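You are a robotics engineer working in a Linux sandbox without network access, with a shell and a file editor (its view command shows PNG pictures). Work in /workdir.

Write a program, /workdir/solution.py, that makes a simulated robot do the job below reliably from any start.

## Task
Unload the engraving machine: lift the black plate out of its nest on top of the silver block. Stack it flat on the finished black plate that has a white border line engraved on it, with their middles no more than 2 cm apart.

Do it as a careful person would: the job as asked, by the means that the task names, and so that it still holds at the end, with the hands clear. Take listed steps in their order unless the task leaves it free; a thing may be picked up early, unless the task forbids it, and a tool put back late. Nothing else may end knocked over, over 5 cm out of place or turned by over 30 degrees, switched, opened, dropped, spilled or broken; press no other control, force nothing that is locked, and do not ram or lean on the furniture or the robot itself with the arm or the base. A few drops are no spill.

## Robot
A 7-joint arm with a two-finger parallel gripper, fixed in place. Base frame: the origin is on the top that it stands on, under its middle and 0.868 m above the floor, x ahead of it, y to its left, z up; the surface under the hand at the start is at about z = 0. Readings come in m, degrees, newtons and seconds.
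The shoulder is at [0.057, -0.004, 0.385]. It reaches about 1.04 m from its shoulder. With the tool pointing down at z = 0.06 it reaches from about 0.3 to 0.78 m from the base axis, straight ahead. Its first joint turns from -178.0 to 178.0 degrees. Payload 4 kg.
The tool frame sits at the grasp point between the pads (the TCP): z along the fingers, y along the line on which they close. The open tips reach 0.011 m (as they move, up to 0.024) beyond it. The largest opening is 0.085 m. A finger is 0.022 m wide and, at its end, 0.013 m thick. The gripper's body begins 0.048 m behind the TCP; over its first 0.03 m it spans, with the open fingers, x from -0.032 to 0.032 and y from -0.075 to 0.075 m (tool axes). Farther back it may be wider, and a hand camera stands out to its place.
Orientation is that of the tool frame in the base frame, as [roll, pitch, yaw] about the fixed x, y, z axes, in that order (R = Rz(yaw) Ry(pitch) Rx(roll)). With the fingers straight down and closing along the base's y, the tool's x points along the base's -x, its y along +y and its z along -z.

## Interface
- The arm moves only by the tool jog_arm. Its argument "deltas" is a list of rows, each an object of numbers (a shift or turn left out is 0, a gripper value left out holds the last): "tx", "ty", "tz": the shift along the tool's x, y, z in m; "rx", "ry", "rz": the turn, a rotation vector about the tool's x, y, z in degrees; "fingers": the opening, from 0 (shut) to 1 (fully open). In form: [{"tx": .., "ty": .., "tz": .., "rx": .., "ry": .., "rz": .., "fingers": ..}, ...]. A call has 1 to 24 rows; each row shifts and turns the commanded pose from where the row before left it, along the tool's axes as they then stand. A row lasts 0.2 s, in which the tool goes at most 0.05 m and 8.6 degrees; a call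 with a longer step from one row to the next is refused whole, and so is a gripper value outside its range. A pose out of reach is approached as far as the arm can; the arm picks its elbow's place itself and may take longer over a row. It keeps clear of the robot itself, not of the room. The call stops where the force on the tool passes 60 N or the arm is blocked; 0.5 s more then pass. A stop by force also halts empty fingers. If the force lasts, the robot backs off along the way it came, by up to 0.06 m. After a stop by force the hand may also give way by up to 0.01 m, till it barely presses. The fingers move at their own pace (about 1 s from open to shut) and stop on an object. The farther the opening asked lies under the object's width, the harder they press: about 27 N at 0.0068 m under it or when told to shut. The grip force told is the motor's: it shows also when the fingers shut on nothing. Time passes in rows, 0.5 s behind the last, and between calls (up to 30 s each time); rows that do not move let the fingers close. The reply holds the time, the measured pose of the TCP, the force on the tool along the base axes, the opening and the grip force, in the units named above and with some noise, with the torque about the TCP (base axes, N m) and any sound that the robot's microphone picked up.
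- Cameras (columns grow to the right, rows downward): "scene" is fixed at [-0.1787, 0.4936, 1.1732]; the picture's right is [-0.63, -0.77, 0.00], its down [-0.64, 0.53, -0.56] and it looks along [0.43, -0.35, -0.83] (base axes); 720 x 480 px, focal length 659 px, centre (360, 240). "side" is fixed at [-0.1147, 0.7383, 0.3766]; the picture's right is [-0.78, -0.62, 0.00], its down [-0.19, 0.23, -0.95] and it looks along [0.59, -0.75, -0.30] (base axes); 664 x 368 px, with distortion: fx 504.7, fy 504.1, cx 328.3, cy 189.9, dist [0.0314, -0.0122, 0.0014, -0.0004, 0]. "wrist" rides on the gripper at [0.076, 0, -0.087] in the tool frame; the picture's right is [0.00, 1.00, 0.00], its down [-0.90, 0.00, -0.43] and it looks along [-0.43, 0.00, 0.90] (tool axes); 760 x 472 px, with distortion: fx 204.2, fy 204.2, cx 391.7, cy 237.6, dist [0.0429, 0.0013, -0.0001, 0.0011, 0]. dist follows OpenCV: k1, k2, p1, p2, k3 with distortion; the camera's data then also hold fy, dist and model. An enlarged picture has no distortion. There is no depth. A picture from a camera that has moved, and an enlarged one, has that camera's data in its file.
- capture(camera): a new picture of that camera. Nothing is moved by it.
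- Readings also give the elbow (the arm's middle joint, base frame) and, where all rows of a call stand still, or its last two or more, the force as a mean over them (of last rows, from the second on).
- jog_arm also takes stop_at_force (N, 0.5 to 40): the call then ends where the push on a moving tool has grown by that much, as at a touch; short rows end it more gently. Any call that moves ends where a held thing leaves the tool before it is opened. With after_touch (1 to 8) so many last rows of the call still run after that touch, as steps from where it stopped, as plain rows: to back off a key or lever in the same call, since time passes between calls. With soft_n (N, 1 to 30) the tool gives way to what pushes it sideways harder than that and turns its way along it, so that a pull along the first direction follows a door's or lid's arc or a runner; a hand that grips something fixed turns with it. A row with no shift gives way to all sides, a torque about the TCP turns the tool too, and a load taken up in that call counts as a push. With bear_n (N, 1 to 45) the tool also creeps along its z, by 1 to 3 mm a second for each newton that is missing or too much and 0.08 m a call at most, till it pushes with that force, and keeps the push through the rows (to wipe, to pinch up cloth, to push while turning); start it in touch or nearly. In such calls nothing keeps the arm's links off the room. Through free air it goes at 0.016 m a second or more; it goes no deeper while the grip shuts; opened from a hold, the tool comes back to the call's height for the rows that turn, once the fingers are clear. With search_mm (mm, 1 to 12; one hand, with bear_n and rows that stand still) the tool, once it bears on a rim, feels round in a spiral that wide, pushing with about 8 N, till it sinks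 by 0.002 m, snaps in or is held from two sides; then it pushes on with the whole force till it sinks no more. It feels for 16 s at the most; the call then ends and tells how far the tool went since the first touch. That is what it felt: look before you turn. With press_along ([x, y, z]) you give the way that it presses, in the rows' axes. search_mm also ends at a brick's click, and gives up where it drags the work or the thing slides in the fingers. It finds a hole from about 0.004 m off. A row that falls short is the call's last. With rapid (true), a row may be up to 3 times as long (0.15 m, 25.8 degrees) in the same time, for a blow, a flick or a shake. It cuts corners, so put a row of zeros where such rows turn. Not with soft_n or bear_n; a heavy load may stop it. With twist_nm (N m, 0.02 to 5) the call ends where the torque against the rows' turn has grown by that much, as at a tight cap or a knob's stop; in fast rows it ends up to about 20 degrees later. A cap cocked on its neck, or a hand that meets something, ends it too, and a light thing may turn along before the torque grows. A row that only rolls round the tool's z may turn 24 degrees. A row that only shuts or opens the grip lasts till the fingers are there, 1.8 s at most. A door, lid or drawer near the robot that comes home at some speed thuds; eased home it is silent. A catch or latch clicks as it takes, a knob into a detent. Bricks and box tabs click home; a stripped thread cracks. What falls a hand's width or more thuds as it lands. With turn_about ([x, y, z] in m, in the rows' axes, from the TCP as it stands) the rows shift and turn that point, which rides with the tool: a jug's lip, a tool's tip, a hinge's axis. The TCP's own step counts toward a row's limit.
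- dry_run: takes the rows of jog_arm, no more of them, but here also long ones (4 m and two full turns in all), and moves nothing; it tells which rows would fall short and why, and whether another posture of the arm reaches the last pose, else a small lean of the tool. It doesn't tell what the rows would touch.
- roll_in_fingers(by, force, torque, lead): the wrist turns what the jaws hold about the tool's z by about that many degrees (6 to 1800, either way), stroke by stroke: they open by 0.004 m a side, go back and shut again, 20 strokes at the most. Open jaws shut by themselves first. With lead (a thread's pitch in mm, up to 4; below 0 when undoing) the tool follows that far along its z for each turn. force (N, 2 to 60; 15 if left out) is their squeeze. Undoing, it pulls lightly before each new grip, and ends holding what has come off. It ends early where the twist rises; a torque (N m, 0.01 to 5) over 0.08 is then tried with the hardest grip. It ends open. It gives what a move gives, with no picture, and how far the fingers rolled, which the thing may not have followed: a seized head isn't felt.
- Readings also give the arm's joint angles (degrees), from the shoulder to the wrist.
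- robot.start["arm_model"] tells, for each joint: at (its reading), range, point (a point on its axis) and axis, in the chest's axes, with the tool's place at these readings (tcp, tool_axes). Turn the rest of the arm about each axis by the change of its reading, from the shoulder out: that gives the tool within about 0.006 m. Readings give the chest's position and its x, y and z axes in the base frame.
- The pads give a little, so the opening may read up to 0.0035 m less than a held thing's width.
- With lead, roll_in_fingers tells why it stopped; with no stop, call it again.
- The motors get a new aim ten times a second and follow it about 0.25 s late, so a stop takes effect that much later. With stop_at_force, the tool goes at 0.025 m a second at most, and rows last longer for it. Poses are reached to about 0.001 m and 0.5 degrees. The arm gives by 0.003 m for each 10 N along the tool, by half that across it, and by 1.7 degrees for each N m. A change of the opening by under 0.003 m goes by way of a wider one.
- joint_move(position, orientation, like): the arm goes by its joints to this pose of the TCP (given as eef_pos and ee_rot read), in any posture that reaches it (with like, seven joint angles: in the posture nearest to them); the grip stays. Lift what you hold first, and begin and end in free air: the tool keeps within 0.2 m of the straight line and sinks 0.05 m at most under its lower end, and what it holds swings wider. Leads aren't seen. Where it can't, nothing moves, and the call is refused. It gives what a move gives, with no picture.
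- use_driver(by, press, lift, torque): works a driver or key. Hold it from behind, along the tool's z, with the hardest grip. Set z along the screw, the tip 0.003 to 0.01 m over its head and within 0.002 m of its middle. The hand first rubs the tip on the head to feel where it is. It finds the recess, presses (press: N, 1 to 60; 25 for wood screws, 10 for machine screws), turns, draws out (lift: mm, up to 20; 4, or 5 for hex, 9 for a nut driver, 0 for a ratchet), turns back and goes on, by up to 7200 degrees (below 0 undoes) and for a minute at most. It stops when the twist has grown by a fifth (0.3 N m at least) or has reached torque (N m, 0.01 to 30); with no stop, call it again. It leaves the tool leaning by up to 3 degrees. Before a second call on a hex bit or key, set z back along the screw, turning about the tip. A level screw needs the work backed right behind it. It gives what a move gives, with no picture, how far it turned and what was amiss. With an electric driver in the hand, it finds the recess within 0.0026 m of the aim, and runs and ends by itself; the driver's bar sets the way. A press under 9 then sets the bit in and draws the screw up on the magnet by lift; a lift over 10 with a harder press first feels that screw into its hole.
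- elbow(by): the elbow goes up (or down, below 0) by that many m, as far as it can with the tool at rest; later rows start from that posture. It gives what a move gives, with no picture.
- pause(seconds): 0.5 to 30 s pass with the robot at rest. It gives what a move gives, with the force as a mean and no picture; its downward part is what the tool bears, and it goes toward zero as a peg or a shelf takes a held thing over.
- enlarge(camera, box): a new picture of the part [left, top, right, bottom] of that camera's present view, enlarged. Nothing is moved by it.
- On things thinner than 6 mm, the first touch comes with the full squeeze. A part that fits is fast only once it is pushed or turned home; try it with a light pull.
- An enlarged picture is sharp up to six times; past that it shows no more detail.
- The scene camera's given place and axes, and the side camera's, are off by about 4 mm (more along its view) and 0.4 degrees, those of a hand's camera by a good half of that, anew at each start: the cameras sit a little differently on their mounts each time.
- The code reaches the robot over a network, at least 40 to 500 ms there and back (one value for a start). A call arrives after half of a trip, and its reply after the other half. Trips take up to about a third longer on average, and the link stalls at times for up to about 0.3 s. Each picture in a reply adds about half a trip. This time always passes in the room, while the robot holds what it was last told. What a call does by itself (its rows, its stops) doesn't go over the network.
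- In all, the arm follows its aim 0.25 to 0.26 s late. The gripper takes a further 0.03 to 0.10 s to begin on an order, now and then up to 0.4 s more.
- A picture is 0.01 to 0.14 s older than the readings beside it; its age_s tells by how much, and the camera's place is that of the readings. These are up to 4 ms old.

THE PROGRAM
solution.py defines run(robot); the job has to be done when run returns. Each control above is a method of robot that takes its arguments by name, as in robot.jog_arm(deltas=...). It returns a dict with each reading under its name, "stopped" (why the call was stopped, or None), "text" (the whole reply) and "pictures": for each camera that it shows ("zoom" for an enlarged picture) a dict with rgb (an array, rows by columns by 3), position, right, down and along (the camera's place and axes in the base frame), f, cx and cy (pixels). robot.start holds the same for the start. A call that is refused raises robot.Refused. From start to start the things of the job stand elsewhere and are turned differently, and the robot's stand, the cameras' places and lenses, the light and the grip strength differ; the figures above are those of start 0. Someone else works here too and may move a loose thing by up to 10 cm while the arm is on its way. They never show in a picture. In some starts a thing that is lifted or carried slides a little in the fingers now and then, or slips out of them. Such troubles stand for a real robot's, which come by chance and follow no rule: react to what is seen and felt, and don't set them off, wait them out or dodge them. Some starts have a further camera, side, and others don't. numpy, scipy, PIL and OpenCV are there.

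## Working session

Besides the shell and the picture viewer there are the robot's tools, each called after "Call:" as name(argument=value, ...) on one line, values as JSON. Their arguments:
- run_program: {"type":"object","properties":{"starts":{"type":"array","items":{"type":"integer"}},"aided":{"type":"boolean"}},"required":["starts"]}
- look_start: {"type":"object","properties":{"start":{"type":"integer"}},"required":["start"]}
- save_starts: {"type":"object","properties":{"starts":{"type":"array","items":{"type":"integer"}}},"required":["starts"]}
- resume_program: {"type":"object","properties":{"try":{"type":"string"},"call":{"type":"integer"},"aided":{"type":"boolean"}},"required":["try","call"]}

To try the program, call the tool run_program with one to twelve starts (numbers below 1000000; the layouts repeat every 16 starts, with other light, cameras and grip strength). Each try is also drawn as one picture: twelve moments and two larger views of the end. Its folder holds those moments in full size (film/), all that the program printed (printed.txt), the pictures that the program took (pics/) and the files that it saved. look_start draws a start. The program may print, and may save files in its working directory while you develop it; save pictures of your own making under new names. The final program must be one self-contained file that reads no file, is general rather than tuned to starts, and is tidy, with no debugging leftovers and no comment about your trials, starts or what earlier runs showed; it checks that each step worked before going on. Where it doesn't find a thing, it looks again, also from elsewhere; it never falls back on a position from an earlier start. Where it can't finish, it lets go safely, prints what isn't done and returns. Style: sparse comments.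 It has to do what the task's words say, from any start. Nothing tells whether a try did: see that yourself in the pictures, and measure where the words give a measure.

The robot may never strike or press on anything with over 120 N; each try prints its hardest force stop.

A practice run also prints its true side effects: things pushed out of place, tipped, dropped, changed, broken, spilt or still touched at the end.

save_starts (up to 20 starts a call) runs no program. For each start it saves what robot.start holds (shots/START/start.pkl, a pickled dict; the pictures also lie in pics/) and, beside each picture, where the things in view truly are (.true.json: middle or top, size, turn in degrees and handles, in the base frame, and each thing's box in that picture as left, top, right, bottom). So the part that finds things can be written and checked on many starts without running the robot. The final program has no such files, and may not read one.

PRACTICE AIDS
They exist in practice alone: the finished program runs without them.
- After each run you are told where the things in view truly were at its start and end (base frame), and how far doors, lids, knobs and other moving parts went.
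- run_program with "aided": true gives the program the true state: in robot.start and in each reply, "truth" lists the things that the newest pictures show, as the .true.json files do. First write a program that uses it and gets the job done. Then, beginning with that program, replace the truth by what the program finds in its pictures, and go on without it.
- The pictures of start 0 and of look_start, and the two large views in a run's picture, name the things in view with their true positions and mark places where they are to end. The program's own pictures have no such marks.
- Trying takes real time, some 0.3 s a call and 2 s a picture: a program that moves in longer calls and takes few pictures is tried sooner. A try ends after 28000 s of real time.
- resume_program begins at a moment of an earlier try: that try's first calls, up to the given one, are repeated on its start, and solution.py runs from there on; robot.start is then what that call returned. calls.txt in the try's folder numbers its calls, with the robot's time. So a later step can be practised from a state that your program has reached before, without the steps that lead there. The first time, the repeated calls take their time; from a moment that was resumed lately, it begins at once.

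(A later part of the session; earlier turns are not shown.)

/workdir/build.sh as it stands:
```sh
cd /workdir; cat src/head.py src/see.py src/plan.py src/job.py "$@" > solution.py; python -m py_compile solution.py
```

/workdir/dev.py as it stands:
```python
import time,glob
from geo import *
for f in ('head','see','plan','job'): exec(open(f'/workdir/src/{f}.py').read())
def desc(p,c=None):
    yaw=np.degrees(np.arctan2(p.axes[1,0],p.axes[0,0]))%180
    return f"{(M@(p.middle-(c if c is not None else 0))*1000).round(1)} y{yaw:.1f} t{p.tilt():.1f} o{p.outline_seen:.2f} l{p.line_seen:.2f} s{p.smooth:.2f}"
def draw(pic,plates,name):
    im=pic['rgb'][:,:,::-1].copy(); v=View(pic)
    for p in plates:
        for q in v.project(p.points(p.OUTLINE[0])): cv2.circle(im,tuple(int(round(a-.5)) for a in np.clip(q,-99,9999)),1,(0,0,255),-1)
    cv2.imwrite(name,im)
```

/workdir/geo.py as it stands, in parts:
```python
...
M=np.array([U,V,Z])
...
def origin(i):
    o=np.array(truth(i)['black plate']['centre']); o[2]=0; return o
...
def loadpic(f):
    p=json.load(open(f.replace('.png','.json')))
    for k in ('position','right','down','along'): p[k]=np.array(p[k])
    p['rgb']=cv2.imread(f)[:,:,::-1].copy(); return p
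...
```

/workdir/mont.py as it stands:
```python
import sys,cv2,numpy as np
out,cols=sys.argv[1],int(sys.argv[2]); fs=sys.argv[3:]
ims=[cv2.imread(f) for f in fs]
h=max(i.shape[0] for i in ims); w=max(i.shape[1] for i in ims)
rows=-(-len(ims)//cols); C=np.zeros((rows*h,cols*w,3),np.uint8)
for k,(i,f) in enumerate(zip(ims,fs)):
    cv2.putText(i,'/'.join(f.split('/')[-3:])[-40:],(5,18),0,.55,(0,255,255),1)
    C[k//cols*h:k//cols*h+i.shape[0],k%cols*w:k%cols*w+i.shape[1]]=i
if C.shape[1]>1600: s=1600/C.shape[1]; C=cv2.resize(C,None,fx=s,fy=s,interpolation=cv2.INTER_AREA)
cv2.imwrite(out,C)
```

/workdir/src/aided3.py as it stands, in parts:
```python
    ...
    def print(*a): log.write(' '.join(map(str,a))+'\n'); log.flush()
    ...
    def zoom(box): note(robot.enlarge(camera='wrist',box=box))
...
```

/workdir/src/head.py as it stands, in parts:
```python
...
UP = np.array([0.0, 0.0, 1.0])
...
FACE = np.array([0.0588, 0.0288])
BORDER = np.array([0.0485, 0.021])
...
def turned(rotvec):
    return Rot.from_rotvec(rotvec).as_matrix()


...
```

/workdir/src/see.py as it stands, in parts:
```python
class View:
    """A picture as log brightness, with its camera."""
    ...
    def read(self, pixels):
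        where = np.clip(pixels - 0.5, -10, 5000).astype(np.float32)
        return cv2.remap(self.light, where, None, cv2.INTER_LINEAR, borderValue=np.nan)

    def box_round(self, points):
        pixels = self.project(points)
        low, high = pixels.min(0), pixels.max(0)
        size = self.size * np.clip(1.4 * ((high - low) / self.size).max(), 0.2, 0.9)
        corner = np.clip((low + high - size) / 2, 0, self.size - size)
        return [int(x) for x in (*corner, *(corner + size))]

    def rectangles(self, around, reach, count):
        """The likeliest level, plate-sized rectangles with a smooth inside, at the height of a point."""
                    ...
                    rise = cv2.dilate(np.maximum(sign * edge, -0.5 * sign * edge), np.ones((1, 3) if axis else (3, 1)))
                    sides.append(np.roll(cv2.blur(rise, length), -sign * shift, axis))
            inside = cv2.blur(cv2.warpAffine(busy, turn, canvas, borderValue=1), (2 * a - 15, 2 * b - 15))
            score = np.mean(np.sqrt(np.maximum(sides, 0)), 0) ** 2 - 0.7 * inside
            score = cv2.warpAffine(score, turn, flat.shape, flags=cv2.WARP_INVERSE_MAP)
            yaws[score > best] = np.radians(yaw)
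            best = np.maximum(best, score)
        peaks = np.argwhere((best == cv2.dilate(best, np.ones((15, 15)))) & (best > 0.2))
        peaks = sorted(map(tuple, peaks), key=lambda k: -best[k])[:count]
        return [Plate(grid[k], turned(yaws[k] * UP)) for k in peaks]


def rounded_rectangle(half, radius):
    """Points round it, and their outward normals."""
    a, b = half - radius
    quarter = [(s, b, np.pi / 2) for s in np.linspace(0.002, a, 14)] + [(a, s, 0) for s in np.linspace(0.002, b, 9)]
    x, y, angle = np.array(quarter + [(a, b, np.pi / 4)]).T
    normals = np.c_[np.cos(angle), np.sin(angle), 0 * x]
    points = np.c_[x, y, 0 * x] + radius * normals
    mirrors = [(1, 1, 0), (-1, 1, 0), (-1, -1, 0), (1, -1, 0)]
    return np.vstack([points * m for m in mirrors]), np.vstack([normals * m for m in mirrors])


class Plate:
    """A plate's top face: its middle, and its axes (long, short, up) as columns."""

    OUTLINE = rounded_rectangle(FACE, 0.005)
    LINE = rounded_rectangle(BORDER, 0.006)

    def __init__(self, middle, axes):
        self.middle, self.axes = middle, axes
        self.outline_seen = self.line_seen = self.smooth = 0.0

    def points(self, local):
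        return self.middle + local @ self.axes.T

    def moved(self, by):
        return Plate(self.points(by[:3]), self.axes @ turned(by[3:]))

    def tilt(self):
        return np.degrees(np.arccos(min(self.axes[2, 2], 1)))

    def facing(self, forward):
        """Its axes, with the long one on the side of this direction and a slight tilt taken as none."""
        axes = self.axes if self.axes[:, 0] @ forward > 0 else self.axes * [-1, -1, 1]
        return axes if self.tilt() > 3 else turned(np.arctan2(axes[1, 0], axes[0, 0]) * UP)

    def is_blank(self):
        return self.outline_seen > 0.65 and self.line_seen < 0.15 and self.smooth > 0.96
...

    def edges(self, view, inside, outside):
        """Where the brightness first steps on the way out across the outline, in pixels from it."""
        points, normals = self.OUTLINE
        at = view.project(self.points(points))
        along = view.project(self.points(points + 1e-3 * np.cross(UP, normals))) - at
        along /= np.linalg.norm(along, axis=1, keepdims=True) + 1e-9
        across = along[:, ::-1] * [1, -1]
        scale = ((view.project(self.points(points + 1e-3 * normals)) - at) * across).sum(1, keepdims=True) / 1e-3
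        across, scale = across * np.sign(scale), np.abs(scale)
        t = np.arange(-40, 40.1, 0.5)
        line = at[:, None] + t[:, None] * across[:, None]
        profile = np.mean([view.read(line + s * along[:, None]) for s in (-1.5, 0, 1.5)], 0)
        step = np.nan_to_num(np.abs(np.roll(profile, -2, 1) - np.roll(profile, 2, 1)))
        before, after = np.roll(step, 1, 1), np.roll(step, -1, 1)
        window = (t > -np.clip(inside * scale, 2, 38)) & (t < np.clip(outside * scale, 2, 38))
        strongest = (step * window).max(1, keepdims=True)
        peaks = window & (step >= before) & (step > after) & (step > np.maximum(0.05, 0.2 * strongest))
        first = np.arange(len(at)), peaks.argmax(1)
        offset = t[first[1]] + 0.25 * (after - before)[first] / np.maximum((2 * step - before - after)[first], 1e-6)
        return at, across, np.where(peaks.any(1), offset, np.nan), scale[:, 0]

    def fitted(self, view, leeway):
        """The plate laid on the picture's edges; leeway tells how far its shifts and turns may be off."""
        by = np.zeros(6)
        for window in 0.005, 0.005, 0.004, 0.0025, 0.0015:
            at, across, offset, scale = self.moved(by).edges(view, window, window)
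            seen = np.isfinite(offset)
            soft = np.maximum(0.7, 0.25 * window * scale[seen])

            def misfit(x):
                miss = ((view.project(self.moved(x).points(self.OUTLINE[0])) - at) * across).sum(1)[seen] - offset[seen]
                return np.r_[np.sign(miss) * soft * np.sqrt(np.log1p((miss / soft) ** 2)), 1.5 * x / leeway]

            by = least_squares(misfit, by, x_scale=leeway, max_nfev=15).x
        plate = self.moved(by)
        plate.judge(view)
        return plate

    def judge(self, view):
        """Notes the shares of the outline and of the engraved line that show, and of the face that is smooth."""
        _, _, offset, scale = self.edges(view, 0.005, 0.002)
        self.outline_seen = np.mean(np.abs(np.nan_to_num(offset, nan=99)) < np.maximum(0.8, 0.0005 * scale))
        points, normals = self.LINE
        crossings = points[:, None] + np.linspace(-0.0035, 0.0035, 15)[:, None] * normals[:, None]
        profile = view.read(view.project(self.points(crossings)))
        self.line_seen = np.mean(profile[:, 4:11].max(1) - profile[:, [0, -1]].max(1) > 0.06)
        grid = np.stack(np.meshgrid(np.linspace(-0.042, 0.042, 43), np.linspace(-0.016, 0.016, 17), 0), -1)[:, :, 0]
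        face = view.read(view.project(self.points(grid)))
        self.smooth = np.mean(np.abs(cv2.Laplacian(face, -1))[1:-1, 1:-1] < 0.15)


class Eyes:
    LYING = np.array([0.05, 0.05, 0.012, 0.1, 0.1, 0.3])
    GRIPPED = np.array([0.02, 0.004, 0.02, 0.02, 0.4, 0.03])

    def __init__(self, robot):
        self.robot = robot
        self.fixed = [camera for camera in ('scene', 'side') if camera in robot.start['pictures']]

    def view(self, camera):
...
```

```bash
cd /workdir; for r in 006_start0 006_start3; do echo == $r; cat runs/$r/log.txt | grep "w 0.0[4-6]\|TRUE black" | cut -c1-150 | sed -n 10,26p; done; grep -n "def \|jog\|18" runs/007_start1/solution.py | tail -32
```

```text
== 006_start0
jm1 60.3  p [-0.0653 -0.0071  0.0987] rot [ 0.  -0.1 -0.1] j3 74.3 F [ 0.1  0.9 -0.4] w 0.0601 26.4 
   TRUE black plate [-0.0594 -0.0071  0.093 ] -135.0 3
jm2 61.5  p [-0.1235 -0.0159  0.1012] rot [ 0.  -0.1 -0.1] j3 73.7 F [-0.2 -0.2 -1.6] w 0.0601 27.0 
   TRUE black plate [-0.1181 -0.0163  0.096 ] -135.0 3
jm2 62.9  p [-0.1826 -0.0235  0.104 ] rot [ 0.  -0.1 -0.1] j3 73.9 F [ 0.2  0.9 -0.8] w 0.0601 26.6 
   TRUE black plate [-0.1775 -0.0233  0.098 ] -135.0 3
jm2 64.2  p [-0.2415 -0.0316  0.1069] rot [ 0.  -0.1 -0.2] j3 73.8 F [-0.1  0.7 -1.8] w 0.0601 26.7 
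   TRUE black plate [-0.2362 -0.0311  0.101 ] -135.0 3
jm1 65.6  p [-0.3006 -0.0397  0.11  ] rot [ 0.  -0.1 -0.1] j3 74.0 F [-0.1  0.2 -0.5] w 0.0601 26.4 
   TRUE black plate [-0.2956 -0.0396  0.105 ] -135.0 3
   TRUE black plate [-0.2949 -0.0403  0.104 ] -135.0 3
   TRUE black plate [-0.2956 -0.0396  0.105 ] -135.0 3
jm1 68.4  p [-0.3508 -0.0422  0.1056] rot [-0.1 -0.1  0.1] j3 60.4 F [ 0.1  0.2 -1.4] w 0.0601 26.7 
   TRUE black plate [-0.3458 -0.0417  0.1   ] -135.0 3
jm1 70.5  p [-0.4012 -0.0445  0.101 ] rot [-0.4  0.1 -0.1] j3 45.6 F [-0.4 -0.3 -0.5] w 0.0601 26.4 
   TRUE black plate [-0.396  -0.0453  0.095 ] -135.0 3
jm1 72.1  p [-0.4514 -0.0474  0.0971] rot [-0.3  0.1 -0.1] j3 35.9 F [-0.2  0.2 -0.9] w 0.0601 26.3 
== 006_start3
   TRUE black plate [0.0007 0.0007 0.092 ] -135.0 0
   TRUE black plate [0.0007 0.0007 0.091 ] -135.0 0
jm1 64.7  p [-0.0648 -0.0076  0.0987] rot [-0.   0.1  0. ] j3 69.5 F [-0.1 -0.5 -1.2] w 0.0601 29.6 
   TRUE black plate [-0.0587 -0.0078  0.095 ] -135.0 0
jm2 66.0  p [-0.1245 -0.0153  0.1018] rot [ 0.1  0.1 -0. ] j3 68.5 F [-0.1  0.3 -0.4] w 0.0601 29.4 
   TRUE black plate [-0.1181 -0.0148  0.098 ] -135.0 0
jm1 67.4  p [-0.1826 -0.0231  0.1041] rot [ 0.1  0.1 -0.1] j3 69.2 F [ 0.8  0.  -1. ] w 0.0601 29.2 
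   TRUE black plate [-0.1761 -0.0233  0.1   ] -135.0 0
jm1 68.9  p [-0.2411 -0.0315  0.1067] rot [ 0.1  0.1 -0.1] j3 70.5 F [-0.8 -0.1 -1. ] w 0.0601 29.2 
   TRUE black plate [-0.2348 -0.0311  0.103 ] -135.0 0
jm1 70.3  p [-0.2997 -0.0401  0.1095] rot [-0.   0.1  0. ] j3 70.4 F [-0.4 -0.2 -0.8] w 0.0601 29.3 
   TRUE black plate [-0.2934 -0.0403  0.106 ] -135.0 0
jm1 73.3  p [-0.3559 -0.0534  0.1049] rot [-0.4  0.   0. ] j3 60.3 F [ 0.3  0.1 -0.2] w 0.0601 29.2 
   TRUE black plate [-0.3493 -0.0537  0.101 ] -135.0 0
jm2 75.5  p [-0.4109 -0.067   0.1007] rot [-0.4  0.   0. ] j3 50.8 F [ 0.4 -0.1 -0.7] w 0.0601 29.9 
   TRUE black plate [-0.4052 -0.0672  0.097 ] -135.0 0
jm2 77.8  p [-0.4665 -0.0806  0.0968] rot [-0.3 -0.   0.1] j3 36.1 F [-0.3 -0.1  0.3] w 0.0601 29.7 
40:    def postures(self, p, R, rolls):
74:    def __init__(self, nest):
78:    def aim(self, yaw):
83:    def local(self, p):
86:    def place(self, inward, left, up):
90:def box_distance(points, boxes):
106:    def __init__(self, arm, cell):
109:    def gaps(self, q):
130:    def crowding(gaps):
133:    def along(self, poses, now=None):
153:    def between(self, a, b):
158:        def sample(corners):
166:        def slope(x):
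182:def run(robot):
185:def run2(robot):
187:    def print(*a): log.write(' '.join(map(str,a))+'\n'); log.flush()
190:    def note(r):
199:    def show(n,r):
206:            if r['gripper_width']<.055: robot.pause(seconds=1); jog0(); raise StopIteration
207:    def jm(q,pose=None):
211:    def line(pts,step=.06):
216:    def travel(*pts):
219:    def jog(d,n=1,f=None,**k):
222:        r=robot.jog_arm(deltas=[row]*n,**k); show(f'jog {cell.axes@d}',r); return r
223:    def to(p,n=3,**k): return jog(p-tool_pose(st['r'])[0],n,**k)
224:    def jog0(): st['held']=0; jog(.03*UP,2,f=1); cap()
225:    def cap(c='wrist'): note(robot.capture(camera=c))
226:    def zoom(box): note(robot.enlarge(camera='wrist',box=box))
236:    jog(np.zeros(3),1,f=0); print('stopped in row'); zoom([212,150,572,390])
237:    st['held']=1; jog(.018*UP,4); zoom([212,150,572,390])
244:    jog(-.012*UP,24,stop_at_force=2.5)
245:    st['held']=0; jog(np.zeros(3),1,f=1); jog(.04*UP,4)
```

```bash
cd /workdir; ls runs/006_start1/pics | grep png | tail -12 | tr '\n' ' '; P=runs/006_start1/pics; python mont.py /tmp/m.png 2 $(ls $P/*_wrist.png | tail -2) $(ls runs/014_start1/pics/0{46,64}_wrist.png) $(ls runs/014_start0/pics/*_wrist.png | sed -n 5p) runs/014_start1/pics/072_wrist.png; python -c "import cv2; print(cv2.__version__)"
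```

```text
000_side.png 000_wrist.png 010_scene.png 018_wrist.png 019_zoom.png 035_wrist.png 039_wrist.png 040_zoom.png 041_side.png 043_wrist.png 045_wrist.png 046_zoom.png 4.12.0
```

View /tmp/m.png

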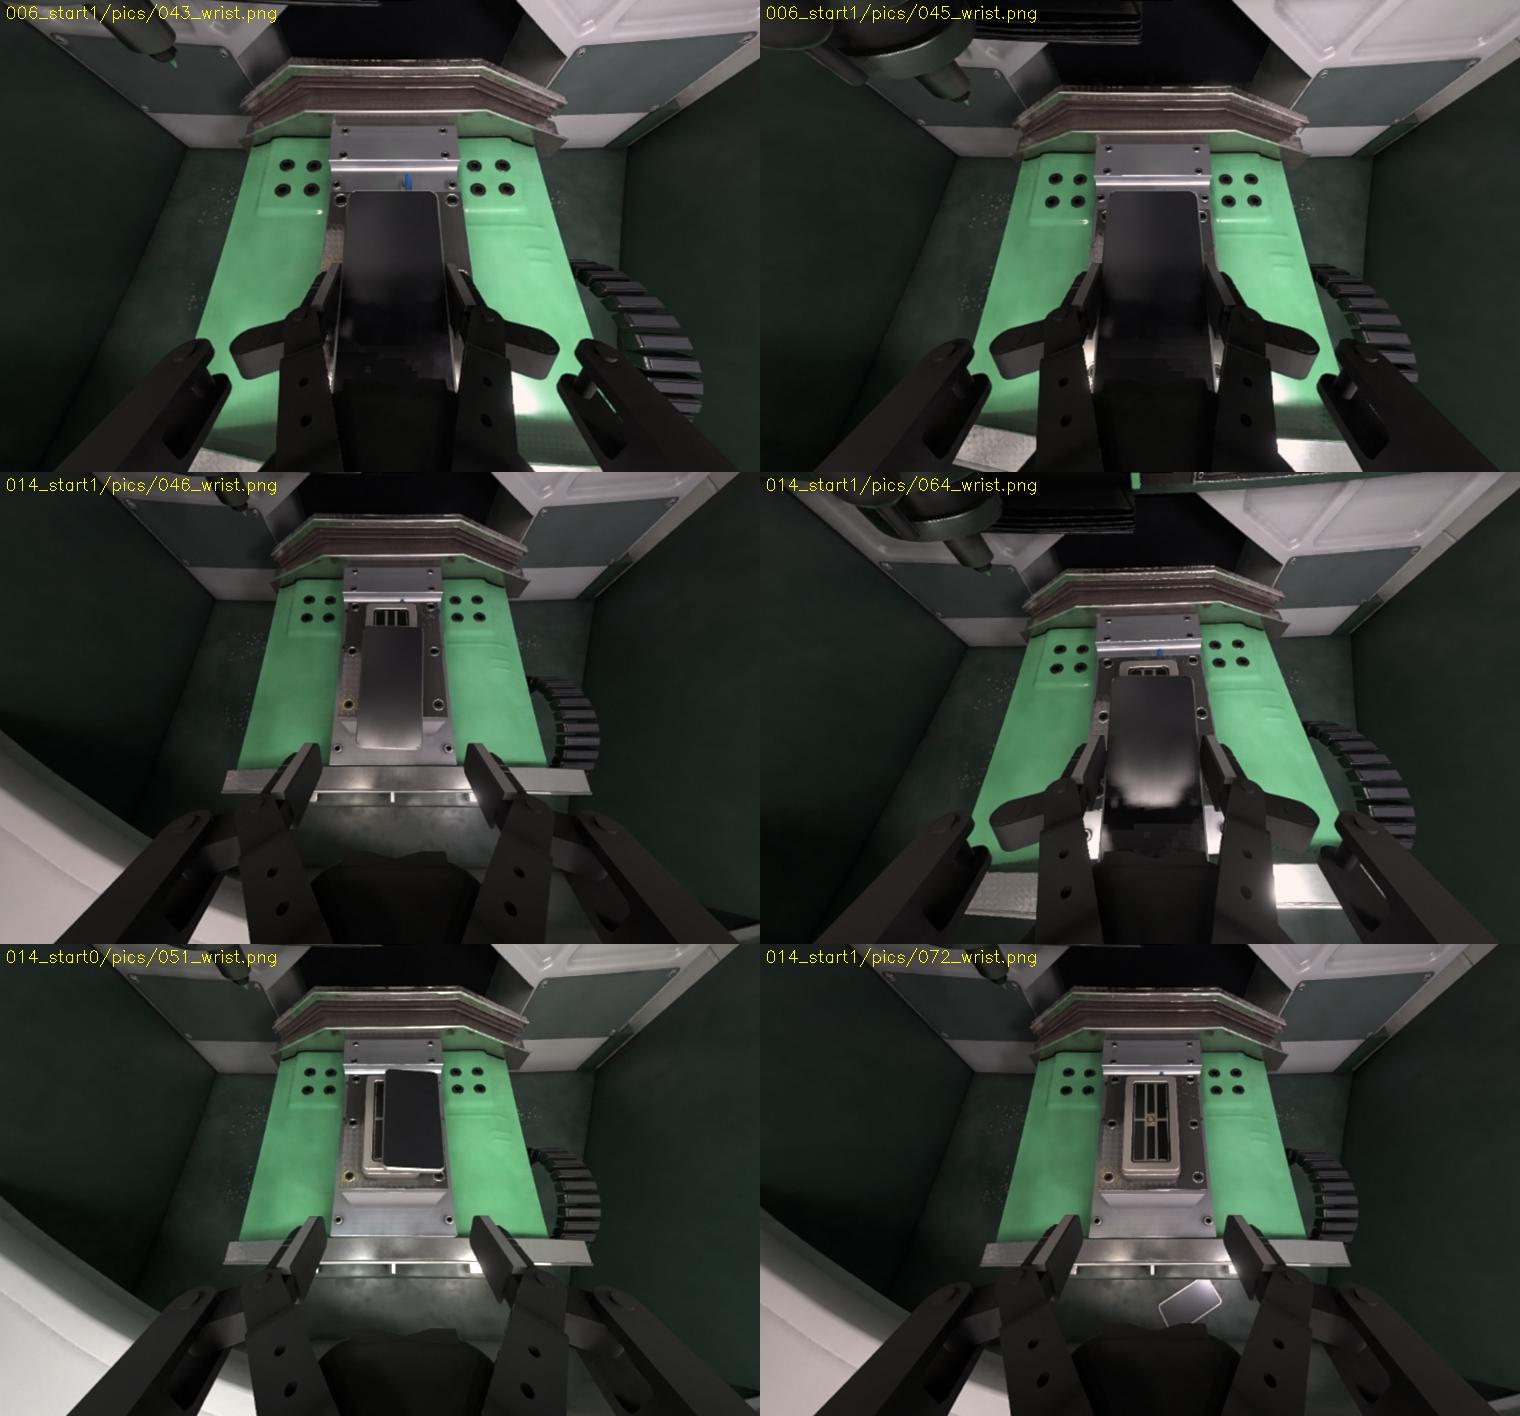

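```bash
cd /workdir; cp -r src src_v1; python - <<'E'
s=open('src/see.py').read()
a=s.index("        peaks = sorted(map(tuple, peaks)")
s=s[:a]+'''        peaks = sorted(map(tuple, peaks), key=lambda k: -best[k])[:count]
        return [(grid[k], turned(yaws[k] * UP)) for k in peaks]

    def patches(self, around, reach):
        """Smooth four-sided patches near a point, each as the plate that would look so, however it leans."""
        slope = np.hypot(*np.gradient(self.light))
        corners = np.r_[FACE - 0.002, 0] * [(1, 1, 0), (1, -1, 0), (-1, -1, 0), (-1, 1, 0)]
        lens = np.c_[np.diag(np.r_[self.focal, 0])[:, :2], np.r_[self.middle - 0.5, 1]]
        for limit in 0.02, 0.035, 0.06:
            for patch in cv2.findContours(np.uint8(slope < limit), cv2.RETR_LIST, cv2.CHAIN_APPROX_SIMPLE)[0]:
                hull = cv2.convexHull(patch)
                if len(hull) < 5 or cv2.contourArea(patch) < max(800, 0.8 * cv2.contourArea(hull)):
                    continue
                quad = cv2.approxPolyN(hull, 4).reshape(4, 2).astype(float)
                fits = [cv2.solvePnPGeneric(corners, np.roll(quad, k, 0), lens, np.array(self.dist), flags=cv2.SOLVEPNP_SQPNP)
                        for k in (0, 1)]
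                count, turn, shift, miss = min(fits, key=lambda fit: fit[3][0, 0] if fit[0] else np.inf)
                if count and miss[0, 0] < 3:
                    middle, axes = self.position + shift[0][:, 0] @ self.axes, self.axes.T @ turned(turn[0][:, 0])
                    if np.linalg.norm(middle - around) < reach:
                        yield middle, axes


def rounded_rectangle(half, radius):
    """Points round it, and their outward normals."""
    a, b = half - radius
    quarter = [(s, b, np.pi / 2) for s in np.linspace(0.002, a, 14)] + [(a, s, 0) for s in np.linspace(0.002, b, 9)]
    x, y, angle = np.array(quarter + [(a, b, np.pi / 4)]).T
    normals = np.c_[np.cos(angle), np.sin(angle), 0 * x]
    points = np.c_[x, y, 0 * x] + radius * normals
    mirrors = [(1, 1, 0), (-1, 1, 0), (-1, -1, 0), (1, -1, 0)]
    return np.vstack([points * m for m in mirrors]), np.vstack([normals * m for m in mirrors])


class Plate:
    """The blank plate's top face: its middle, and its axes (long, short, up) as columns."""

    OUTLINE = rounded_rectangle(FACE, 0.005)
    LINE = rounded_rectangle(BORDER, 0.006)
    LEEWAY = np.array([0.05, 0.05, 0.012, 0.1, 0.1, 0.3])

    def __init__(self, middle, axes):
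        self.middle, self.axes = middle, axes
        self.outline_seen = self.line_seen = self.smooth = 0.0

    def points(self, local):
        return self.middle + local @ self.axes.T

    def moved(self, by):
        return type(self)(self.points(by[:3]), self.axes @ turned(by[3:]))

    def tilt(self):
        return np.degrees(np.arccos(min(self.axes[2, 2], 1)))

    def facing(self, forward):
        """Its axes, with the long one on the side of this direction and a slight tilt taken as none."""
        axes = self.axes if self.axes[:, 0] @ forward > 0 else self.axes * [-1, -1, 1]
        return axes if self.tilt() > 3 else turned(np.arctan2(axes[1, 0], axes[0, 0]) * UP)

    def likeness(self):
        return self.outline_seen if self.line_seen < 0.15 and self.smooth > 0.96 else 0

'''+s[s.index("    def edges(self"):s.index("class Eyes:")]+'''class FinishedPlate(Plate):
    """It lies level, and the plain field within its engraved line serves as its outline."""

    OUTLINE = rounded_rectangle(BORDER - 0.0009, 0.005)
    LEEWAY = np.array([0.05, 0.05, 0.012, 0.003, 0.003, 0.3])

    def likeness(self):
        return min(self.outline_seen, self.line_seen)


class Eyes:
    SURE, LIKELY = 0.8, 0.6

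    def __init__(self, robot):
        self.robot = robot
        self.fixed = [camera for camera in ('scene', 'side') if camera in robot.start['pictures']]

    def view(self, camera):
        return View(self.robot.capture(camera=camera)['pictures'][camera])

    def close_up(self, camera, view, plate):
        box = view.box_round(plate.points(Plate.OUTLINE[0]))
        return View(self.robot.enlarge(camera=camera, box=box)['pictures']['zoom'])

    def gripped(self, guess):
        """The plate between the fingers, which may have sunk or swung there, or None. Only its far half shows."""
        view = self.close_up('wrist', self.view('wrist'), guess)
        starts = [(0, 0), (0.005, -0.3), (0.005, 0.3), (0.018, 0)]
        fits = [guess.moved(np.array([0, 0, -sunk, 0, swung, 0])).fitted(view, self.GRIPPED) for sunk, swung in starts]
        best = max(fits, key=lambda plate: plate.outline_seen)
        return best if best.outline_seen > 0.42 else None
'''
open('src/see.py','w').write(s)
E
cat > tpatch.py <<'E'
from dev import *
LEE=np.array([0.03,0.03,0.03,0.5,0.5,0.3])
for f,o in [('runs/014_start14/pics/046_wrist.png',14),('runs/014_start1/pics/046_wrist.png',1),('runs/014_start1/pics/049_wrist.png',1),('runs/014_start0/pics/051_wrist.png',0),('runs/014_start1/pics/072_wrist.png',1),('runs/014_start40/pics/067_wrist.png',40),('runs/014_start40/pics/020_wrist.png',40),('runs/014_start40/pics/118_wrist.png',40)]:
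    v=View(loadpic(f)); c=origin(o); print(f); t=time.time()
    ps=list(v.patches(v.position+0.15*v.axes[2],0.25))
    print(' time',round(time.time()-t,2))
    for m,a in ps:
        g=Plate(m,a); p=g.fitted(v,LEE); print('  ',desc(g,c)[:42],'->',desc(p,c),(M@p.axes[:,2]).round(2))
E
python tpatch.py
```

```text
runs/014_start14/pics/046_wrist.png
 time 0.28
   [-203.4   85.3   52.3] y72.1 t42.1 o0.00 l -> [-204.6   85.4   51. ] y72.5 t42.5 o0.44 l0.00 s0.87 [-0.39  0.55  0.74]
   [-131.4 -175.9  -14.4] y29.1 t81.8 o0.00 l -> [-131.3 -176.3  -14.4] y28.8 t79.5 o0.56 l0.00 s1.00 [-0.98  0.08  0.18]
   [-128.3  133.6 -111.5] y136.6 t88.7 o0.00  -> [-128.   125.3  -95.2] y138.0 t89.7 o0.78 l0.00 s1.00 [ 0.06 -1.    0.  ]
   [-80.7  -4.6  14.8] y134.1 t76.7 o0.00 l0. -> [-80.9  -4.9  17.1] y135.3 t75.9 o0.97 l0.00 s1.00 [-0.97  0.    0.24]
   [ -10.7 -153.1   57.3] y28.2 t105.2 o0.00  -> [ -12.4 -151.1   58.8] y27.9 t106.3 o0.85 l0.01 s0.99 [-0.73  0.62 -0.28]
   [ 56.3 149.   69.9] y176.9 t131.1 o0.00 l0 -> [ 53.8 149.6  68.6] y0.0 t128.2 o0.64 l0.00 s1.00 [-0.77 -0.16 -0.62]
   [  78.5 -182.4   53.5] y89.7 t133.5 o0.00  -> [  73.6 -178.2   56.6] y88.5 t134.5 o0.56 l0.00 s1.00 [-0.69  0.2  -0.7 ]
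   [ 20.6 116.9 129.6] y2.8 t135.7 o0.00 l0.0 -> [ 38.5 132.6 117.2] y2.6 t132.8 o0.45 l0.00 s1.00 [-0.72 -0.15 -0.68]
   [-131.5 -176.7  -15. ] y29.5 t80.8 o0.00 l -> [-130.9 -173.8  -11.6] y28.4 t79.6 o0.58 l0.00 s1.00 [-0.98  0.09  0.18]
   [-127.3  122.   -81.2] y139.9 t90.7 o0.00  -> [-124.9  116.4  -69.8] y141.1 t90.2 o0.85 l0.00 s1.00 [ 0.1  -0.99 -0.  ]
   [-81.9  -4.6  14.7] y134.1 t75.2 o0.00 l0. -> [-82.2  -4.8  14.5] y134.8 t73.2 o1.00 l0.00 s1.00 [-0.96  0.    0.29]
   [ -10.2 -153.7   57.4] y26.1 t103.9 o0.00  -> [ -12.4 -151.2   58.8] y27.9 t106.3 o0.85 l0.01 s0.99 [-0.73  0.62 -0.28]
   [ 47.  141.9  77. ] y178.4 t129.9 o0.00 l0 -> [ 52.7 148.6  70.1] y179.9 t128.7 o0.61 l0.00 s1.00 [-0.76 -0.15 -0.63]
   [  73.4 -178.7   53.9] y88.7 t129.2 o0.00  -> [  71.6 -177.8   54.2] y88.7 t127.9 o0.67 l0.00 s1.00 [-0.77  0.16 -0.61]
   [-132.6 -174.5  -12.2] y27.8 t81.2 o0.00 l -> [-132.3 -172.5   -9.8] y26.9 t82.9 o0.66 l0.00 s1.00 [-0.98  0.18  0.12]
   [-134.4 -118.1  -55.3] y134.6 t90.1 o0.00  -> [-132.8 -113.   -44.9] y133.7 t89.2 o0.84 l0.00 s1.00 [0.04 1.   0.01]
   [-82.2  -4.9  16.5] y135.4 t75.2 o0.00 l0. -> [-82.2  -4.8  14.5] y134.8 t73.2 o1.00 l0.00 s1.00 [-0.96  0.    0.29]
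   [24.5 -1.1 17.5] y135.0 t7.2 o0.00 l0.00 s -> [ 5.8 -1.2 44.6] y134.8 t5.8 o0.64 l0.00 s0.29 [0.1  0.   0.99]
   [  2.6 -46.5  25. ] y155.9 t89.8 o0.00 l0. -> [-16.6 -44.5  39.8] y165.0 t95.7 o0.51 l0.07 s0.88 [-0.34  0.94 -0.1 ]
   [  65.  -170.7   60.8] y89.7 t128.8 o0.00  -> [  71.4 -177.6   54.3] y88.7 t127.8 o0.68 l0.00 s1.00 [-0.77  0.16 -0.61]
runs/014_start1/pics/046_wrist.png
 time 0.28
   [-127.8  -38.3 -117.9] y44.9 t56.8 o0.00 l -> [-128.2  -34.5  -99.4] y45.5 t55.2 o0.73 l0.00 s1.00 [-0.82 -0.01  0.57]
   [-126.1  125.  -101.5] y138.2 t90.3 o0.00  -> [-126.4  120.5  -93.8] y138.6 t90.3 o0.88 l0.00 s1.00 [ 0.06 -1.   -0.01]
   [  76.9 -180.2   54.9] y88.8 t132.2 o0.00  -> [  72.3 -177.6   58.6] y88.8 t132.0 o0.66 l0.00 s1.00 [-0.73  0.14 -0.67]
   [ 25.4 118.6 125.8] y0.7 t135.1 o0.00 l0.0 -> [ 37.1 127.7 118.4] y179.5 t134.3 o0.43 l0.00 s1.00 [-0.69 -0.19 -0.7 ]
   [-130.2 -176.4  -15.3] y29.5 t80.9 o0.00 l -> [-129.3 -170.8   -8.6] y29.6 t84.1 o0.64 l0.00 s1.00 [-0.98  0.15  0.1 ]
   [-125.8  120.2  -87.4] y139.5 t90.5 o0.00  -> [-123.4  113.6  -73.3] y141.1 t90.3 o0.89 l0.00 s1.00 [ 0.1  -0.99 -0.01]
   [  -4.6 -161.5   48.2] y18.2 t96.5 o0.00 l -> [  -9.6 -153.1   56.6] y27.6 t105.5 o0.75 l0.00 s0.98 [-0.74  0.61 -0.27]
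   [ 48.7 142.5  74.6] y178.3 t131.0 o0.00 l0 -> [ 57.  151.3  66.5] y0.1 t128.9 o0.61 l0.00 s1.00 [-0.76 -0.15 -0.63]
   [  69.7 -174.4   57. ] y90.0 t129.6 o0.00  -> [  71.7 -177.2   54.4] y89.0 t128.2 o0.68 l0.00 s1.00 [-0.77  0.15 -0.62]
   [-131.3 -171.8   -9.7] y27.4 t83.4 o0.00 l -> [-130.7 -170.    -7.5] y27.5 t83.5 o0.59 l0.00 s1.00 [-0.98  0.18  0.11]
   [-131.6 -120.9  -60.8] y134.3 t88.9 o0.00  -> [-131.  -117.2  -53.9] y134.1 t88.5 o0.84 l0.00 s1.00 [0.04 1.   0.03]
   [  66.1 -171.    59.8] y90.5 t129.0 o0.00  -> [  71.6 -177.1   54.5] y89.1 t128.2 o0.68 l0.00 s1.00 [-0.77  0.15 -0.62]
   [ 46.5 141.1  76.1] y178.3 t129.6 o0.00 l0 -> [ 56.9 151.2  66.7] y0.1 t128.9 o0.65 l0.00 s1.00 [-0.76 -0.15 -0.63]
runs/014_start1/pics/049_wrist.png
 time 0.25
   [-236.4   -4.   100.2] y136.5 t51.9 o0.00  -> [-240.5   -4.9   91.3] y135.0 t50.5 o0.41 l0.00 s1.00 [-0.77 -0.    0.64]
   [-176.6  225.9   54.4] y176.7 t49.0 o0.00  -> [-177.3  225.4   55.1] y179.7 t49.0 o0.52 l0.00 s1.00 [-0.7   0.28  0.66]
   [-44.5  -0.4  57.4] y134.3 t7.6 o0.00 l0.0 -> [-44.7  -1.1  57.1] y133.6 t8.1 o0.91 l0.00 s1.00 [-0.14 -0.02  0.99]
   [88.1 -3.2 44.7] y44.9 t16.3 o0.00 l0.00 s -> [85.8 -2.6 46.8] y45.2 t12.9 o0.80 l0.00 s1.00 [0.22 0.   0.97]
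   [-13.9 113.4 131.7] y179.2 t137.5 o0.00 l0 -> [ -5.1 118.6 126.4] y177.0 t136.8 o0.44 l0.00 s1.00 [-0.66 -0.18 -0.73]
   [-45.   -0.3  58.4] y134.6 t7.8 o0.00 l0.0 -> [-44.7  -1.1  57.1] y133.5 t8.1 o0.92 l0.00 s1.00 [-0.14 -0.02  0.99]
   [ 11.9 136.7  80.9] y174.0 t132.1 o0.00 l0 -> [ 19.1 143.9  73.5] y176.8 t130.5 o0.62 l0.00 s1.00 [-0.74 -0.16 -0.65]
   [-183.9 -128.6  -69.3] y168.0 t40.7 o0.00  -> [-184.2 -128.7  -68. ] y162.6 t39.2 o0.58 l0.01 s1.00 [-0.03 -0.63  0.78]
   [  6.  132.4  85.6] y176.3 t132.5 o0.00 l0 -> [ 18.9 143.8  73.6] y176.7 t130.5 o0.64 l0.00 s1.00 [-0.74 -0.16 -0.65]
runs/014_start0/pics/051_wrist.png
 time 0.3
   [-130.7 -200.3  -34.9] y30.2 t83.1 o0.00 l -> [-130.  -200.6  -34.6] y26.9 t78.9 o0.62 l0.00 s1.00 [-0.98  0.1   0.19]
   [-132.2  118.4 -112.9] y135.4 t86.8 o0.00  -> [-128.5  103.9  -74.7] y139.5 t88.7 o0.90 l0.00 s1.00 [ 0.11 -0.99  0.02]
   [  1.5 -26.7  52.7] y134.0 t3.7 o0.00 l0.0 -> [  0.5 -26.8  54. ] y134.5 t4.4 o1.00 l0.00 s1.00 [-0.   -0.08  1.  ]
   [74.1 88.8 31. ] y151.5 t17.9 o0.00 l0.00  -> [61.6 86.4 27.5] y154.4 t32.6 o0.64 l0.01 s0.78 [ 0.53 -0.09  0.84]
   [ 57.  147.8  66.5] y178.4 t129.9 o0.00 l0 -> [ 53.8 147.5  64.6] y179.5 t126.8 o0.67 l0.00 s1.00 [-0.78 -0.17 -0.6 ]
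   [-130.7 -203.1  -37.7] y29.2 t81.2 o0.00 l -> [-129.9 -200.8  -34.8] y26.8 t78.7 o0.64 l0.00 s1.00 [-0.98  0.1   0.2 ]
   [-130.1  113.   -97.7] y135.4 t86.1 o0.00  -> [-128.4  103.5  -73.6] y139.6 t88.8 o0.90 l0.00 s1.00 [ 0.1  -0.99  0.02]
   [-147.9  218.    57.8] y3.3 t39.3 o0.00 l0 -> [-148.1  220.1   58. ] y1.2 t40.4 o0.52 l0.00 s1.00 [-0.62  0.21  0.76]
   [  -8.4 -163.4   53. ] y20.1 t98.1 o0.00 l -> [  -8.9 -159.6   56.8] y26.5 t103.5 o0.82 l0.00 s0.98 [-0.78  0.59 -0.23]
   [  0.2 -26.7  54.5] y134.4 t3.8 o0.00 l0.0 -> [  0.4 -26.8  54. ] y134.5 t4.4 o1.00 l0.00 s1.00 [-0.   -0.08  1.  ]
   [ 47.9 141.1  73.8] y177.9 t129.7 o0.00 l0 -> [ 53.4 147.1  65. ] y179.5 t126.8 o0.65 l0.00 s1.00 [-0.78 -0.17 -0.6 ]
   [  69.5 -179.2   58.2] y91.0 t129.3 o0.00  -> [  70.1 -181.3   57.2] y88.9 t128.2 o0.67 l0.00 s1.00 [-0.77  0.15 -0.62]
   [-132.  -202.2  -36.4] y27.4 t78.8 o0.00 l -> [-129.9 -200.8  -34.9] y26.9 t78.7 o0.64 l0.00 s1.00 [-0.98  0.1   0.2 ]
   [-136.7 -124.2  -37.6] y131.7 t92.0 o0.00  -> [-135.4 -123.   -36.9] y132.3 t90.8 o0.83 l0.01 s1.00 [ 0.03  1.   -0.01]
   [-148.   216.4   58.9] y3.9 t39.2 o0.00 l0 -> [-147.7  218.9   59.3] y1.2 t40.5 o0.51 l0.00 s1.00 [-0.62  0.21  0.76]
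   [ -1.8 -25.9  57.6] y134.2 t4.6 o0.00 l0.0 -> [  0.4 -26.8  54.1] y134.5 t4.4 o1.00 l0.00 s1.00 [-0.   -0.08  1.  ]
   [ 38.  132.1  81.1] y179.6 t130.2 o0.00 l0 -> [ 52.6 146.1  67.3] y179.4 t128.4 o0.66 l0.00 s1.00 [-0.77 -0.17 -0.62]
   [  66.5 -177.4   60.6] y89.3 t129.0 o0.00  -> [  70.  -181.2   57.3] y88.9 t128.2 o0.69 l0.00 s1.00 [-0.77  0.15 -0.62]
runs/014_start1/pics/072_wrist.png
 time 0.29
   [-130.2 -178.7  -18.7] y29.6 t81.9 o0.00 l -> [-129.2 -172.9  -10.8] y29.4 t84.1 o0.65 l0.00 s1.00 [-0.98  0.16  0.1 ]
   [-125.3  126.5 -109.8] y138.0 t90.8 o0.00  -> [-124.9  120.2  -96.9] y137.8 t89.6 o0.93 l0.00 s1.00 [ 0.06 -1.    0.01]
   [  -3.7 -158.6   51.2] y29.8 t104.0 o0.00  -> [  -2.6 -157.7   52.5] y30.8 t104.3 o0.79 l0.01 s0.99 [-0.8   0.55 -0.25]
   [  81.4 -183.1   52.5] y90.0 t132.8 o0.00  -> [  72.7 -177.4   60.3] y88.6 t133.5 o0.62 l0.00 s1.00 [-0.71  0.12 -0.69]
   [ 24.1 118.6 126.6] y2.2 t135.5 o0.00 l0.0 -> [ 32.6 124.6 120.5] y179.7 t133.6 o0.34 l0.00 s1.00 [-0.71 -0.15 -0.69]
   [-130.1 -175.2  -13.8] y29.6 t81.1 o0.00 l -> [-129.2 -172.    -9.9] y29.5 t84.2 o0.62 l0.00 s1.00 [-0.98  0.16  0.1 ]
   [-123.4  118.2  -86.2] y139.3 t89.8 o0.00  -> [-122.   112.4  -73.8] y140.5 t89.9 o0.90 l0.00 s1.00 [ 0.1 -1.   0. ]
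   [20.8 -1.5 20.6] y135.0 t7.4 o0.00 l0.00 s -> [ 3.6 -1.7 44.5] y135.3 t4.4 o0.75 l0.02 s0.30 [ 0.08 -0.    1.  ]
   [ 4. -2. 46.] y135.5 t2.1 o0.00 l0.00 s0.0 -> [ 3.5 -1.7 44.7] y135.3 t4.4 o0.77 l0.02 s0.29 [ 0.08 -0.    1.  ]
   [  71.7 -175.9   56. ] y89.7 t129.5 o0.00  -> [  72.5 -177.6   53.7] y88.8 t128.0 o0.64 l0.00 s1.00 [-0.77  0.15 -0.62]
   [ 50.1 143.7  73.3] y177.5 t130.5 o0.00 l0 -> [ 55.4 150.5  67.9] y179.8 t128.9 o0.66 l0.00 s1.00 [-0.76 -0.14 -0.63]
   [-129.9 -172.6  -10.8] y29.5 t81.9 o0.00 l -> [-129.3 -171.7   -9.4] y29.5 t84.3 o0.65 l0.00 s1.00 [-0.98  0.16  0.1 ]
   [-131.3 -122.8  -66.5] y135.6 t88.5 o0.00  -> [-130.4 -117.1  -53.5] y133.8 t88.8 o0.85 l0.00 s1.00 [0.04 1.   0.02]
   [22.3 -1.8 18.1] y135.4 t8.7 o0.00 l0.00 s -> [27.8 -8.9  1.7] y136.8 t11.2 o0.77 l0.00 s0.29 [-0.19 -0.06  0.98]
   [ 5.2 -1.7 44.7] y135.2 t0.9 o0.00 l0.00 s -> [ 5.6 -1.7 45.4] y135.2 t0.8 o0.94 l0.21 s0.29 [-0.01 -0.    1.  ]
   [  67.7 -172.3   58.7] y89.9 t129.1 o0.00  -> [  72.2 -177.3   54. ] y88.8 t128.0 o0.64 l0.00 s1.00 [-0.77  0.15 -0.62]
runs/014_start40/pics/067_wrist.png
 time 0.2
   [-662.6 -307.1 -130.3] y128.6 t90.9 o0.00  -> [-662.5 -297.7 -109.8] y128.7 t90.2 o0.92 l0.00 s1.00 [ 0.1   0.99 -0.  ]
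   [-664.2  -53.6 -122.8] y141.4 t90.8 o0.00  -> [-662.5  -61.7 -105.5] y141.6 t90.6 o0.91 l0.00 s1.00 [ 0.1  -0.99 -0.01]
   [-564.1 -232.8   31.2] y133.6 t1.0 o0.00 l -> [-565.9 -232.9   35.2] y133.8 t1.3 o0.80 l0.00 s1.00 [0.01 0.02 1.  ]
   [-577.5 -117.3   55.7] y139.0 t10.1 o0.00  -> [-577.  -116.7   55.4] y140.9 t13.0 o0.60 l0.00 s1.00 [ 0.16 -0.16  0.97]
   [-538.4 -179.3   17.6] y132.7 t3.5 o0.00 l -> [-538.  -179.5   17.3] y132.9 t3.2 o1.00 l0.00 s1.00 [ 0.01 -0.06  1.  ]
   [-739.2 -270.7    9.1] y21.0 t40.0 o0.00 l -> [-741.9 -268.6   10.1] y20.3 t40.5 o0.49 l0.00 s0.85 [-0.36 -0.54  0.76]
   [-663.2 -304.5 -123.8] y128.2 t91.5 o0.00  -> [-662.5 -297.5 -109.3] y128.7 t90.3 o0.92 l0.00 s1.00 [ 0.1   0.99 -0.01]
   [-539.9 -179.5   19.4] y132.9 t4.3 o0.00 l -> [-538.  -179.5   17.3] y132.9 t3.2 o1.00 l0.00 s1.00 [ 0.01 -0.06  1.  ]
   [-664.5 -299.6 -111. ] y128.2 t92.3 o0.00  -> [-662.5 -297.  -108.2] y128.5 t90.5 o0.92 l0.00 s1.00 [ 0.1   0.99 -0.01]
   [-539.9 -179.5   19.4] y132.9 t4.3 o0.00 l -> [-538.  -179.5   17.3] y132.9 t3.2 o1.00 l0.00 s1.00 [ 0.01 -0.06  1.  ]
runs/014_start40/pics/020_wrist.png
 time 0.26
   [-185.1 -163.3   83.5] y29.4 t49.2 o0.00 l -> [-190.8 -196.8   47.2] y35.9 t46.6 o0.45 l0.00 s0.97 [ 0.48 -0.54  0.69]
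   [-127.3 -202.6  -40.7] y32.4 t86.6 o0.00 l -> [-127.5 -197.6  -33.8] y31.0 t86.6 o0.72 l0.00 s1.00 [-0.98  0.18  0.06]
   [-146.7   78.1    0.1] y94.7 t99.1 o0.00 l -> [-145.2   69.8   16.3] y95.1 t99.8 o0.74 l0.03 s1.00 [-0.32 -0.93 -0.17]
   [ 1.7 -0.5 58.9] y136.1 t2.2 o0.00 l0.00 s -> [ 3.5 -1.  56.2] y134.7 t0.0 o0.96 l0.00 s1.00 [-0.01  0.    1.  ]
   [61.4 78.  45.4] y143.2 t18.8 o0.00 l0.00  -> [74.1 84.1 35.8] y144.8 t16.2 o0.78 l0.02 s0.75 [ 0.27 -0.08  0.96]
   [97.5 -6.6 47.6] y46.2 t15.9 o0.00 l0.00 s -> [94.1 -7.3 51.1] y49.3 t13.9 o0.81 l0.00 s1.00 [ 0.24 -0.04  0.97]
   [ 15.7 111.1 128.7] y2.3 t136.4 o0.00 l0.0 -> [ 26.2 119.1 122.6] y1.6 t136.0 o0.51 l0.00 s1.00 [-0.66 -0.2  -0.72]
   [-128.  -199.   -35.8] y32.0 t85.8 o0.00 l -> [-127.5 -197.9  -34.1] y31.0 t86.6 o0.71 l0.00 s1.00 [-0.98  0.17  0.06]
   [ -22.1 -154.6   65.8] y34.9 t107.1 o0.00  -> [ -20.6 -155.9   63.5] y35.8 t107.9 o0.77 l0.02 s0.98 [-0.77  0.56 -0.31]
   [-1.2 -0.4 62.2] y136.5 t2.8 o0.00 l0.00 s -> [ 3.5 -1.  56.3] y134.7 t0.0 o0.96 l0.00 s1.00 [-0.01  0.    1.  ]
   [ 48.7 142.8  70.4] y177.9 t131.1 o0.00 l0 -> [ 51.  146.3  67.2] y179.5 t129.4 o0.67 l0.00 s1.00 [-0.76 -0.15 -0.64]
   [-129.1 -202.   -38.9] y30.0 t82.7 o0.00 l -> [-127.4 -199.2  -35.7] y30.6 t85.8 o0.67 l0.00 s1.00 [-0.98  0.16  0.07]
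   [-143.9 -128.   -37. ] y132.9 t90.7 o0.00  -> [-142.9 -125.3  -31.7] y132.7 t90.2 o0.81 l0.00 s1.00 [ 0.04  1.   -0.  ]
runs/014_start40/pics/118_wrist.png
 time 0.27
   [-740.3  -96.5    4.9] y70.5 t41.5 o0.00 l -> [-741.9  -96.7    3.3] y70.5 t42.4 o0.50 l0.00 s0.87 [-0.39  0.55  0.74]
   [-663.1 -314.8 -134.3] y128.1 t91.3 o0.00  -> [-662.3 -305.3 -114.1] y128.8 t90.1 o0.92 l0.00 s1.00 [ 0.11  0.99 -0.  ]
   [-663.8  -65.1 -121.5] y142.3 t91.9 o0.00  -> [-661.9  -70.3 -110. ] y141.5 t90.5 o0.91 l0.00 s1.00 [ 0.1  -0.99 -0.01]
   [-575.3  -80.7   18.1] y133.3 t5.9 o0.00 l -> [-575.   -80.9   18.5] y132.8 t5.1 o1.00 l0.00 s1.00 [0.09 0.01 1.  ]
   [-499.  -158.3  -62. ] y133.1 t13.1 o0.00  -> [-504.5 -159.8  -52.6] y132.8 t12.0 o0.79 l0.00 s1.00 [-0.19  0.1   0.98]
   [-663.1 -312.7 -129.3] y128.8 t91.4 o0.00  -> [-662.3 -305.1 -113.7] y128.7 t90.2 o0.93 l0.00 s1.00 [ 0.11  0.99 -0.  ]
   [-663.6  -65.7 -118.4] y142.4 t91.5 o0.00  -> [-661.9  -70.3 -109.9] y141.5 t90.5 o0.90 l0.00 s1.00 [ 0.1  -0.99 -0.01]
   [-575.6  -81.5   19.4] y133.6 t6.0 o0.00 l -> [-575.   -80.9   18.5] y132.8 t5.1 o1.00 l0.00 s1.00 [0.09 0.01 1.  ]
   [-499.1 -158.2  -61.5] y133.5 t13.2 o0.00  -> [-504.5 -159.8  -52.6] y132.8 t12.0 o0.79 l0.00 s1.00 [-0.19  0.09  0.98]
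   [-541.  -165.3    2.3] y134.9 t0.0 o0.00 l -> [-510.1 -161.4  -38.3] y131.6 t20.5 o0.68 l0.15 s1.00 [-0.25  0.24  0.94]
   [-549.9 -166.5   13.1] y135.1 t1.3 o0.00 l -> [-549.2 -166.2   11.7] y135.1 t0.3 o1.00 l1.00 s1.00 [-0.01  0.    1.  ]
   [-574.7 -169.6   48.3] y134.9 t7.2 o0.00 l -> [-563.2 -168.1   21.1] y131.9 t11.9 o0.43 l0.64 s0.90 [-0.19  0.08  0.98]
   [-664.  -308.9 -119.4] y128.5 t91.4 o0.00  -> [-662.3 -304.7 -112.9] y128.6 t90.3 o0.93 l0.00 s1.00 [ 0.11  0.99 -0.  ]
   [-576.2  -82.2   20.3] y134.1 t6.8 o0.00 l -> [-575.   -80.9   18.5] y132.8 t5.1 o1.00 l0.00 s1.00 [0.09 0.01 1.  ]
   [-501.3 -158.9  -57.4] y133.9 t12.0 o0.00  -> [-504.6 -159.8  -52.5] y132.8 t12.0 o0.80 l0.00 s1.00 [-0.18  0.1   0.98]
   [-540.7 -164.8    1.8] y135.1 t1.8 o0.00 l -> [-523.4 -158.4  -15.7] y134.2 t4.6 o0.86 l0.50 s1.00 [-0.07  0.03  1.  ]
   [-550.3 -166.5   13.3] y135.1 t1.1 o0.00 l -> [-549.2 -166.2   11.7] y135.1 t0.3 o1.00 l1.00 s1.00 [-0.01  0.    1.  ]
   [-567.  -168.7   36.2] y135.7 t2.6 o0.00 l -> [-551.5 -166.2    9.9] y135.9 t6.2 o0.79 l0.79 s1.00 [ 0.11 -0.03  0.99]
```

```bash
cd /workdir; python - <<'E'
s=open('src/see.py').read()
s=s.replace("x, y, angle = np.array(quarter + [(a, b, np.pi / 4)]).T","x, y, angle = np.array(quarter + [(a, b, s) for s in np.radians([37, 45, 53])]).T")
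s=s.replace("""        step = np.nan_to_num(np.abs(np.roll(profile, -2, 1) - np.roll(profile, 2, 1)))
""","""        rise = np.nan_to_num(np.roll(profile, -2, 1) - np.roll(profile, 2, 1))
        step = np.abs(rise)
""")
s=s.replace("return at, across, np.where(peaks.any(1), offset, np.nan), scale[:, 0]","return at, across, np.where(peaks.any(1), offset, np.nan), scale[:, 0], rise[first]")
s=s.replace("at, across, offset, scale = self.moved(by).edges(view, window, window)","at, across, offset, scale, _ = self.moved(by).edges(view, window, window)")
s=s.replace("""        _, _, offset, scale = self.edges(view, 0.005, 0.002)
        self.outline_seen = np.mean(np.abs(np.nan_to_num(offset, nan=99)) < np.maximum(0.8, 0.0005 * scale))
""","""        _, _, offset, scale, rise = self.edges(view, 0.005, 0.002)
        shown = np.abs(np.nan_to_num(offset, nan=99)) < np.maximum(0.8, 0.0005 * scale)
        self.outline_seen = np.mean(shown)
        self.rising = np.mean(shown & (rise > 0)); self.strong=np.mean(shown & (rise > 0.15))
""")
s=s.replace("for window in 0.005, 0.005, 0.004, 0.0025, 0.0015:","for window in 0.007, 0.005, 0.004, 0.0025, 0.0015:")
open('src/see.py','w').write(s)
E
cat > tzoom.py <<'E'
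from dev import *
import os,pickle
from multiprocessing import Pool
cv2.setNumThreads(1)
def one(f):
    i=int(f.split('start')[1].split('/')[0]); pic=loadpic(f); v=View(pic); out=[]
    for h in 0.056,0.011:
        d=v.axes[2]+ (v.size/2-v.middle)/v.focal@v.axes[:2]
        if d[2]>-0.05: continue
        c=v.position+d*(h-v.position[2])/d[2]
        for m,a in v.rectangles(c,0.04,1):
            for kind in Plate,FinishedPlate:
                p=kind(m,a).fitted(v,kind.LEEWAY)
                out.append((f,i,h,kind.__name__,p.middle,p.axes,p.outline_seen,p.rising,p.strong,p.line_seen,p.smooth,v.position))
    return out
if __name__=='__main__':
    fs=sorted(sum([glob.glob(f'runs/{r}_*/pics/*zoom.png') for r in sys.argv[1:]],[])); print(len(fs),os.cpu_count())
    with Pool() as P: R=sum(P.map(one,fs),[])
    pickle.dump(R,open('/tmp/zoom.pkl','wb'))
E
time OMP_NUM_THREADS=1 python tzoom.py 012 014
```

```text
418 2
real	1m50.718s
user	3m35.205s
sys	0m1.074s
```

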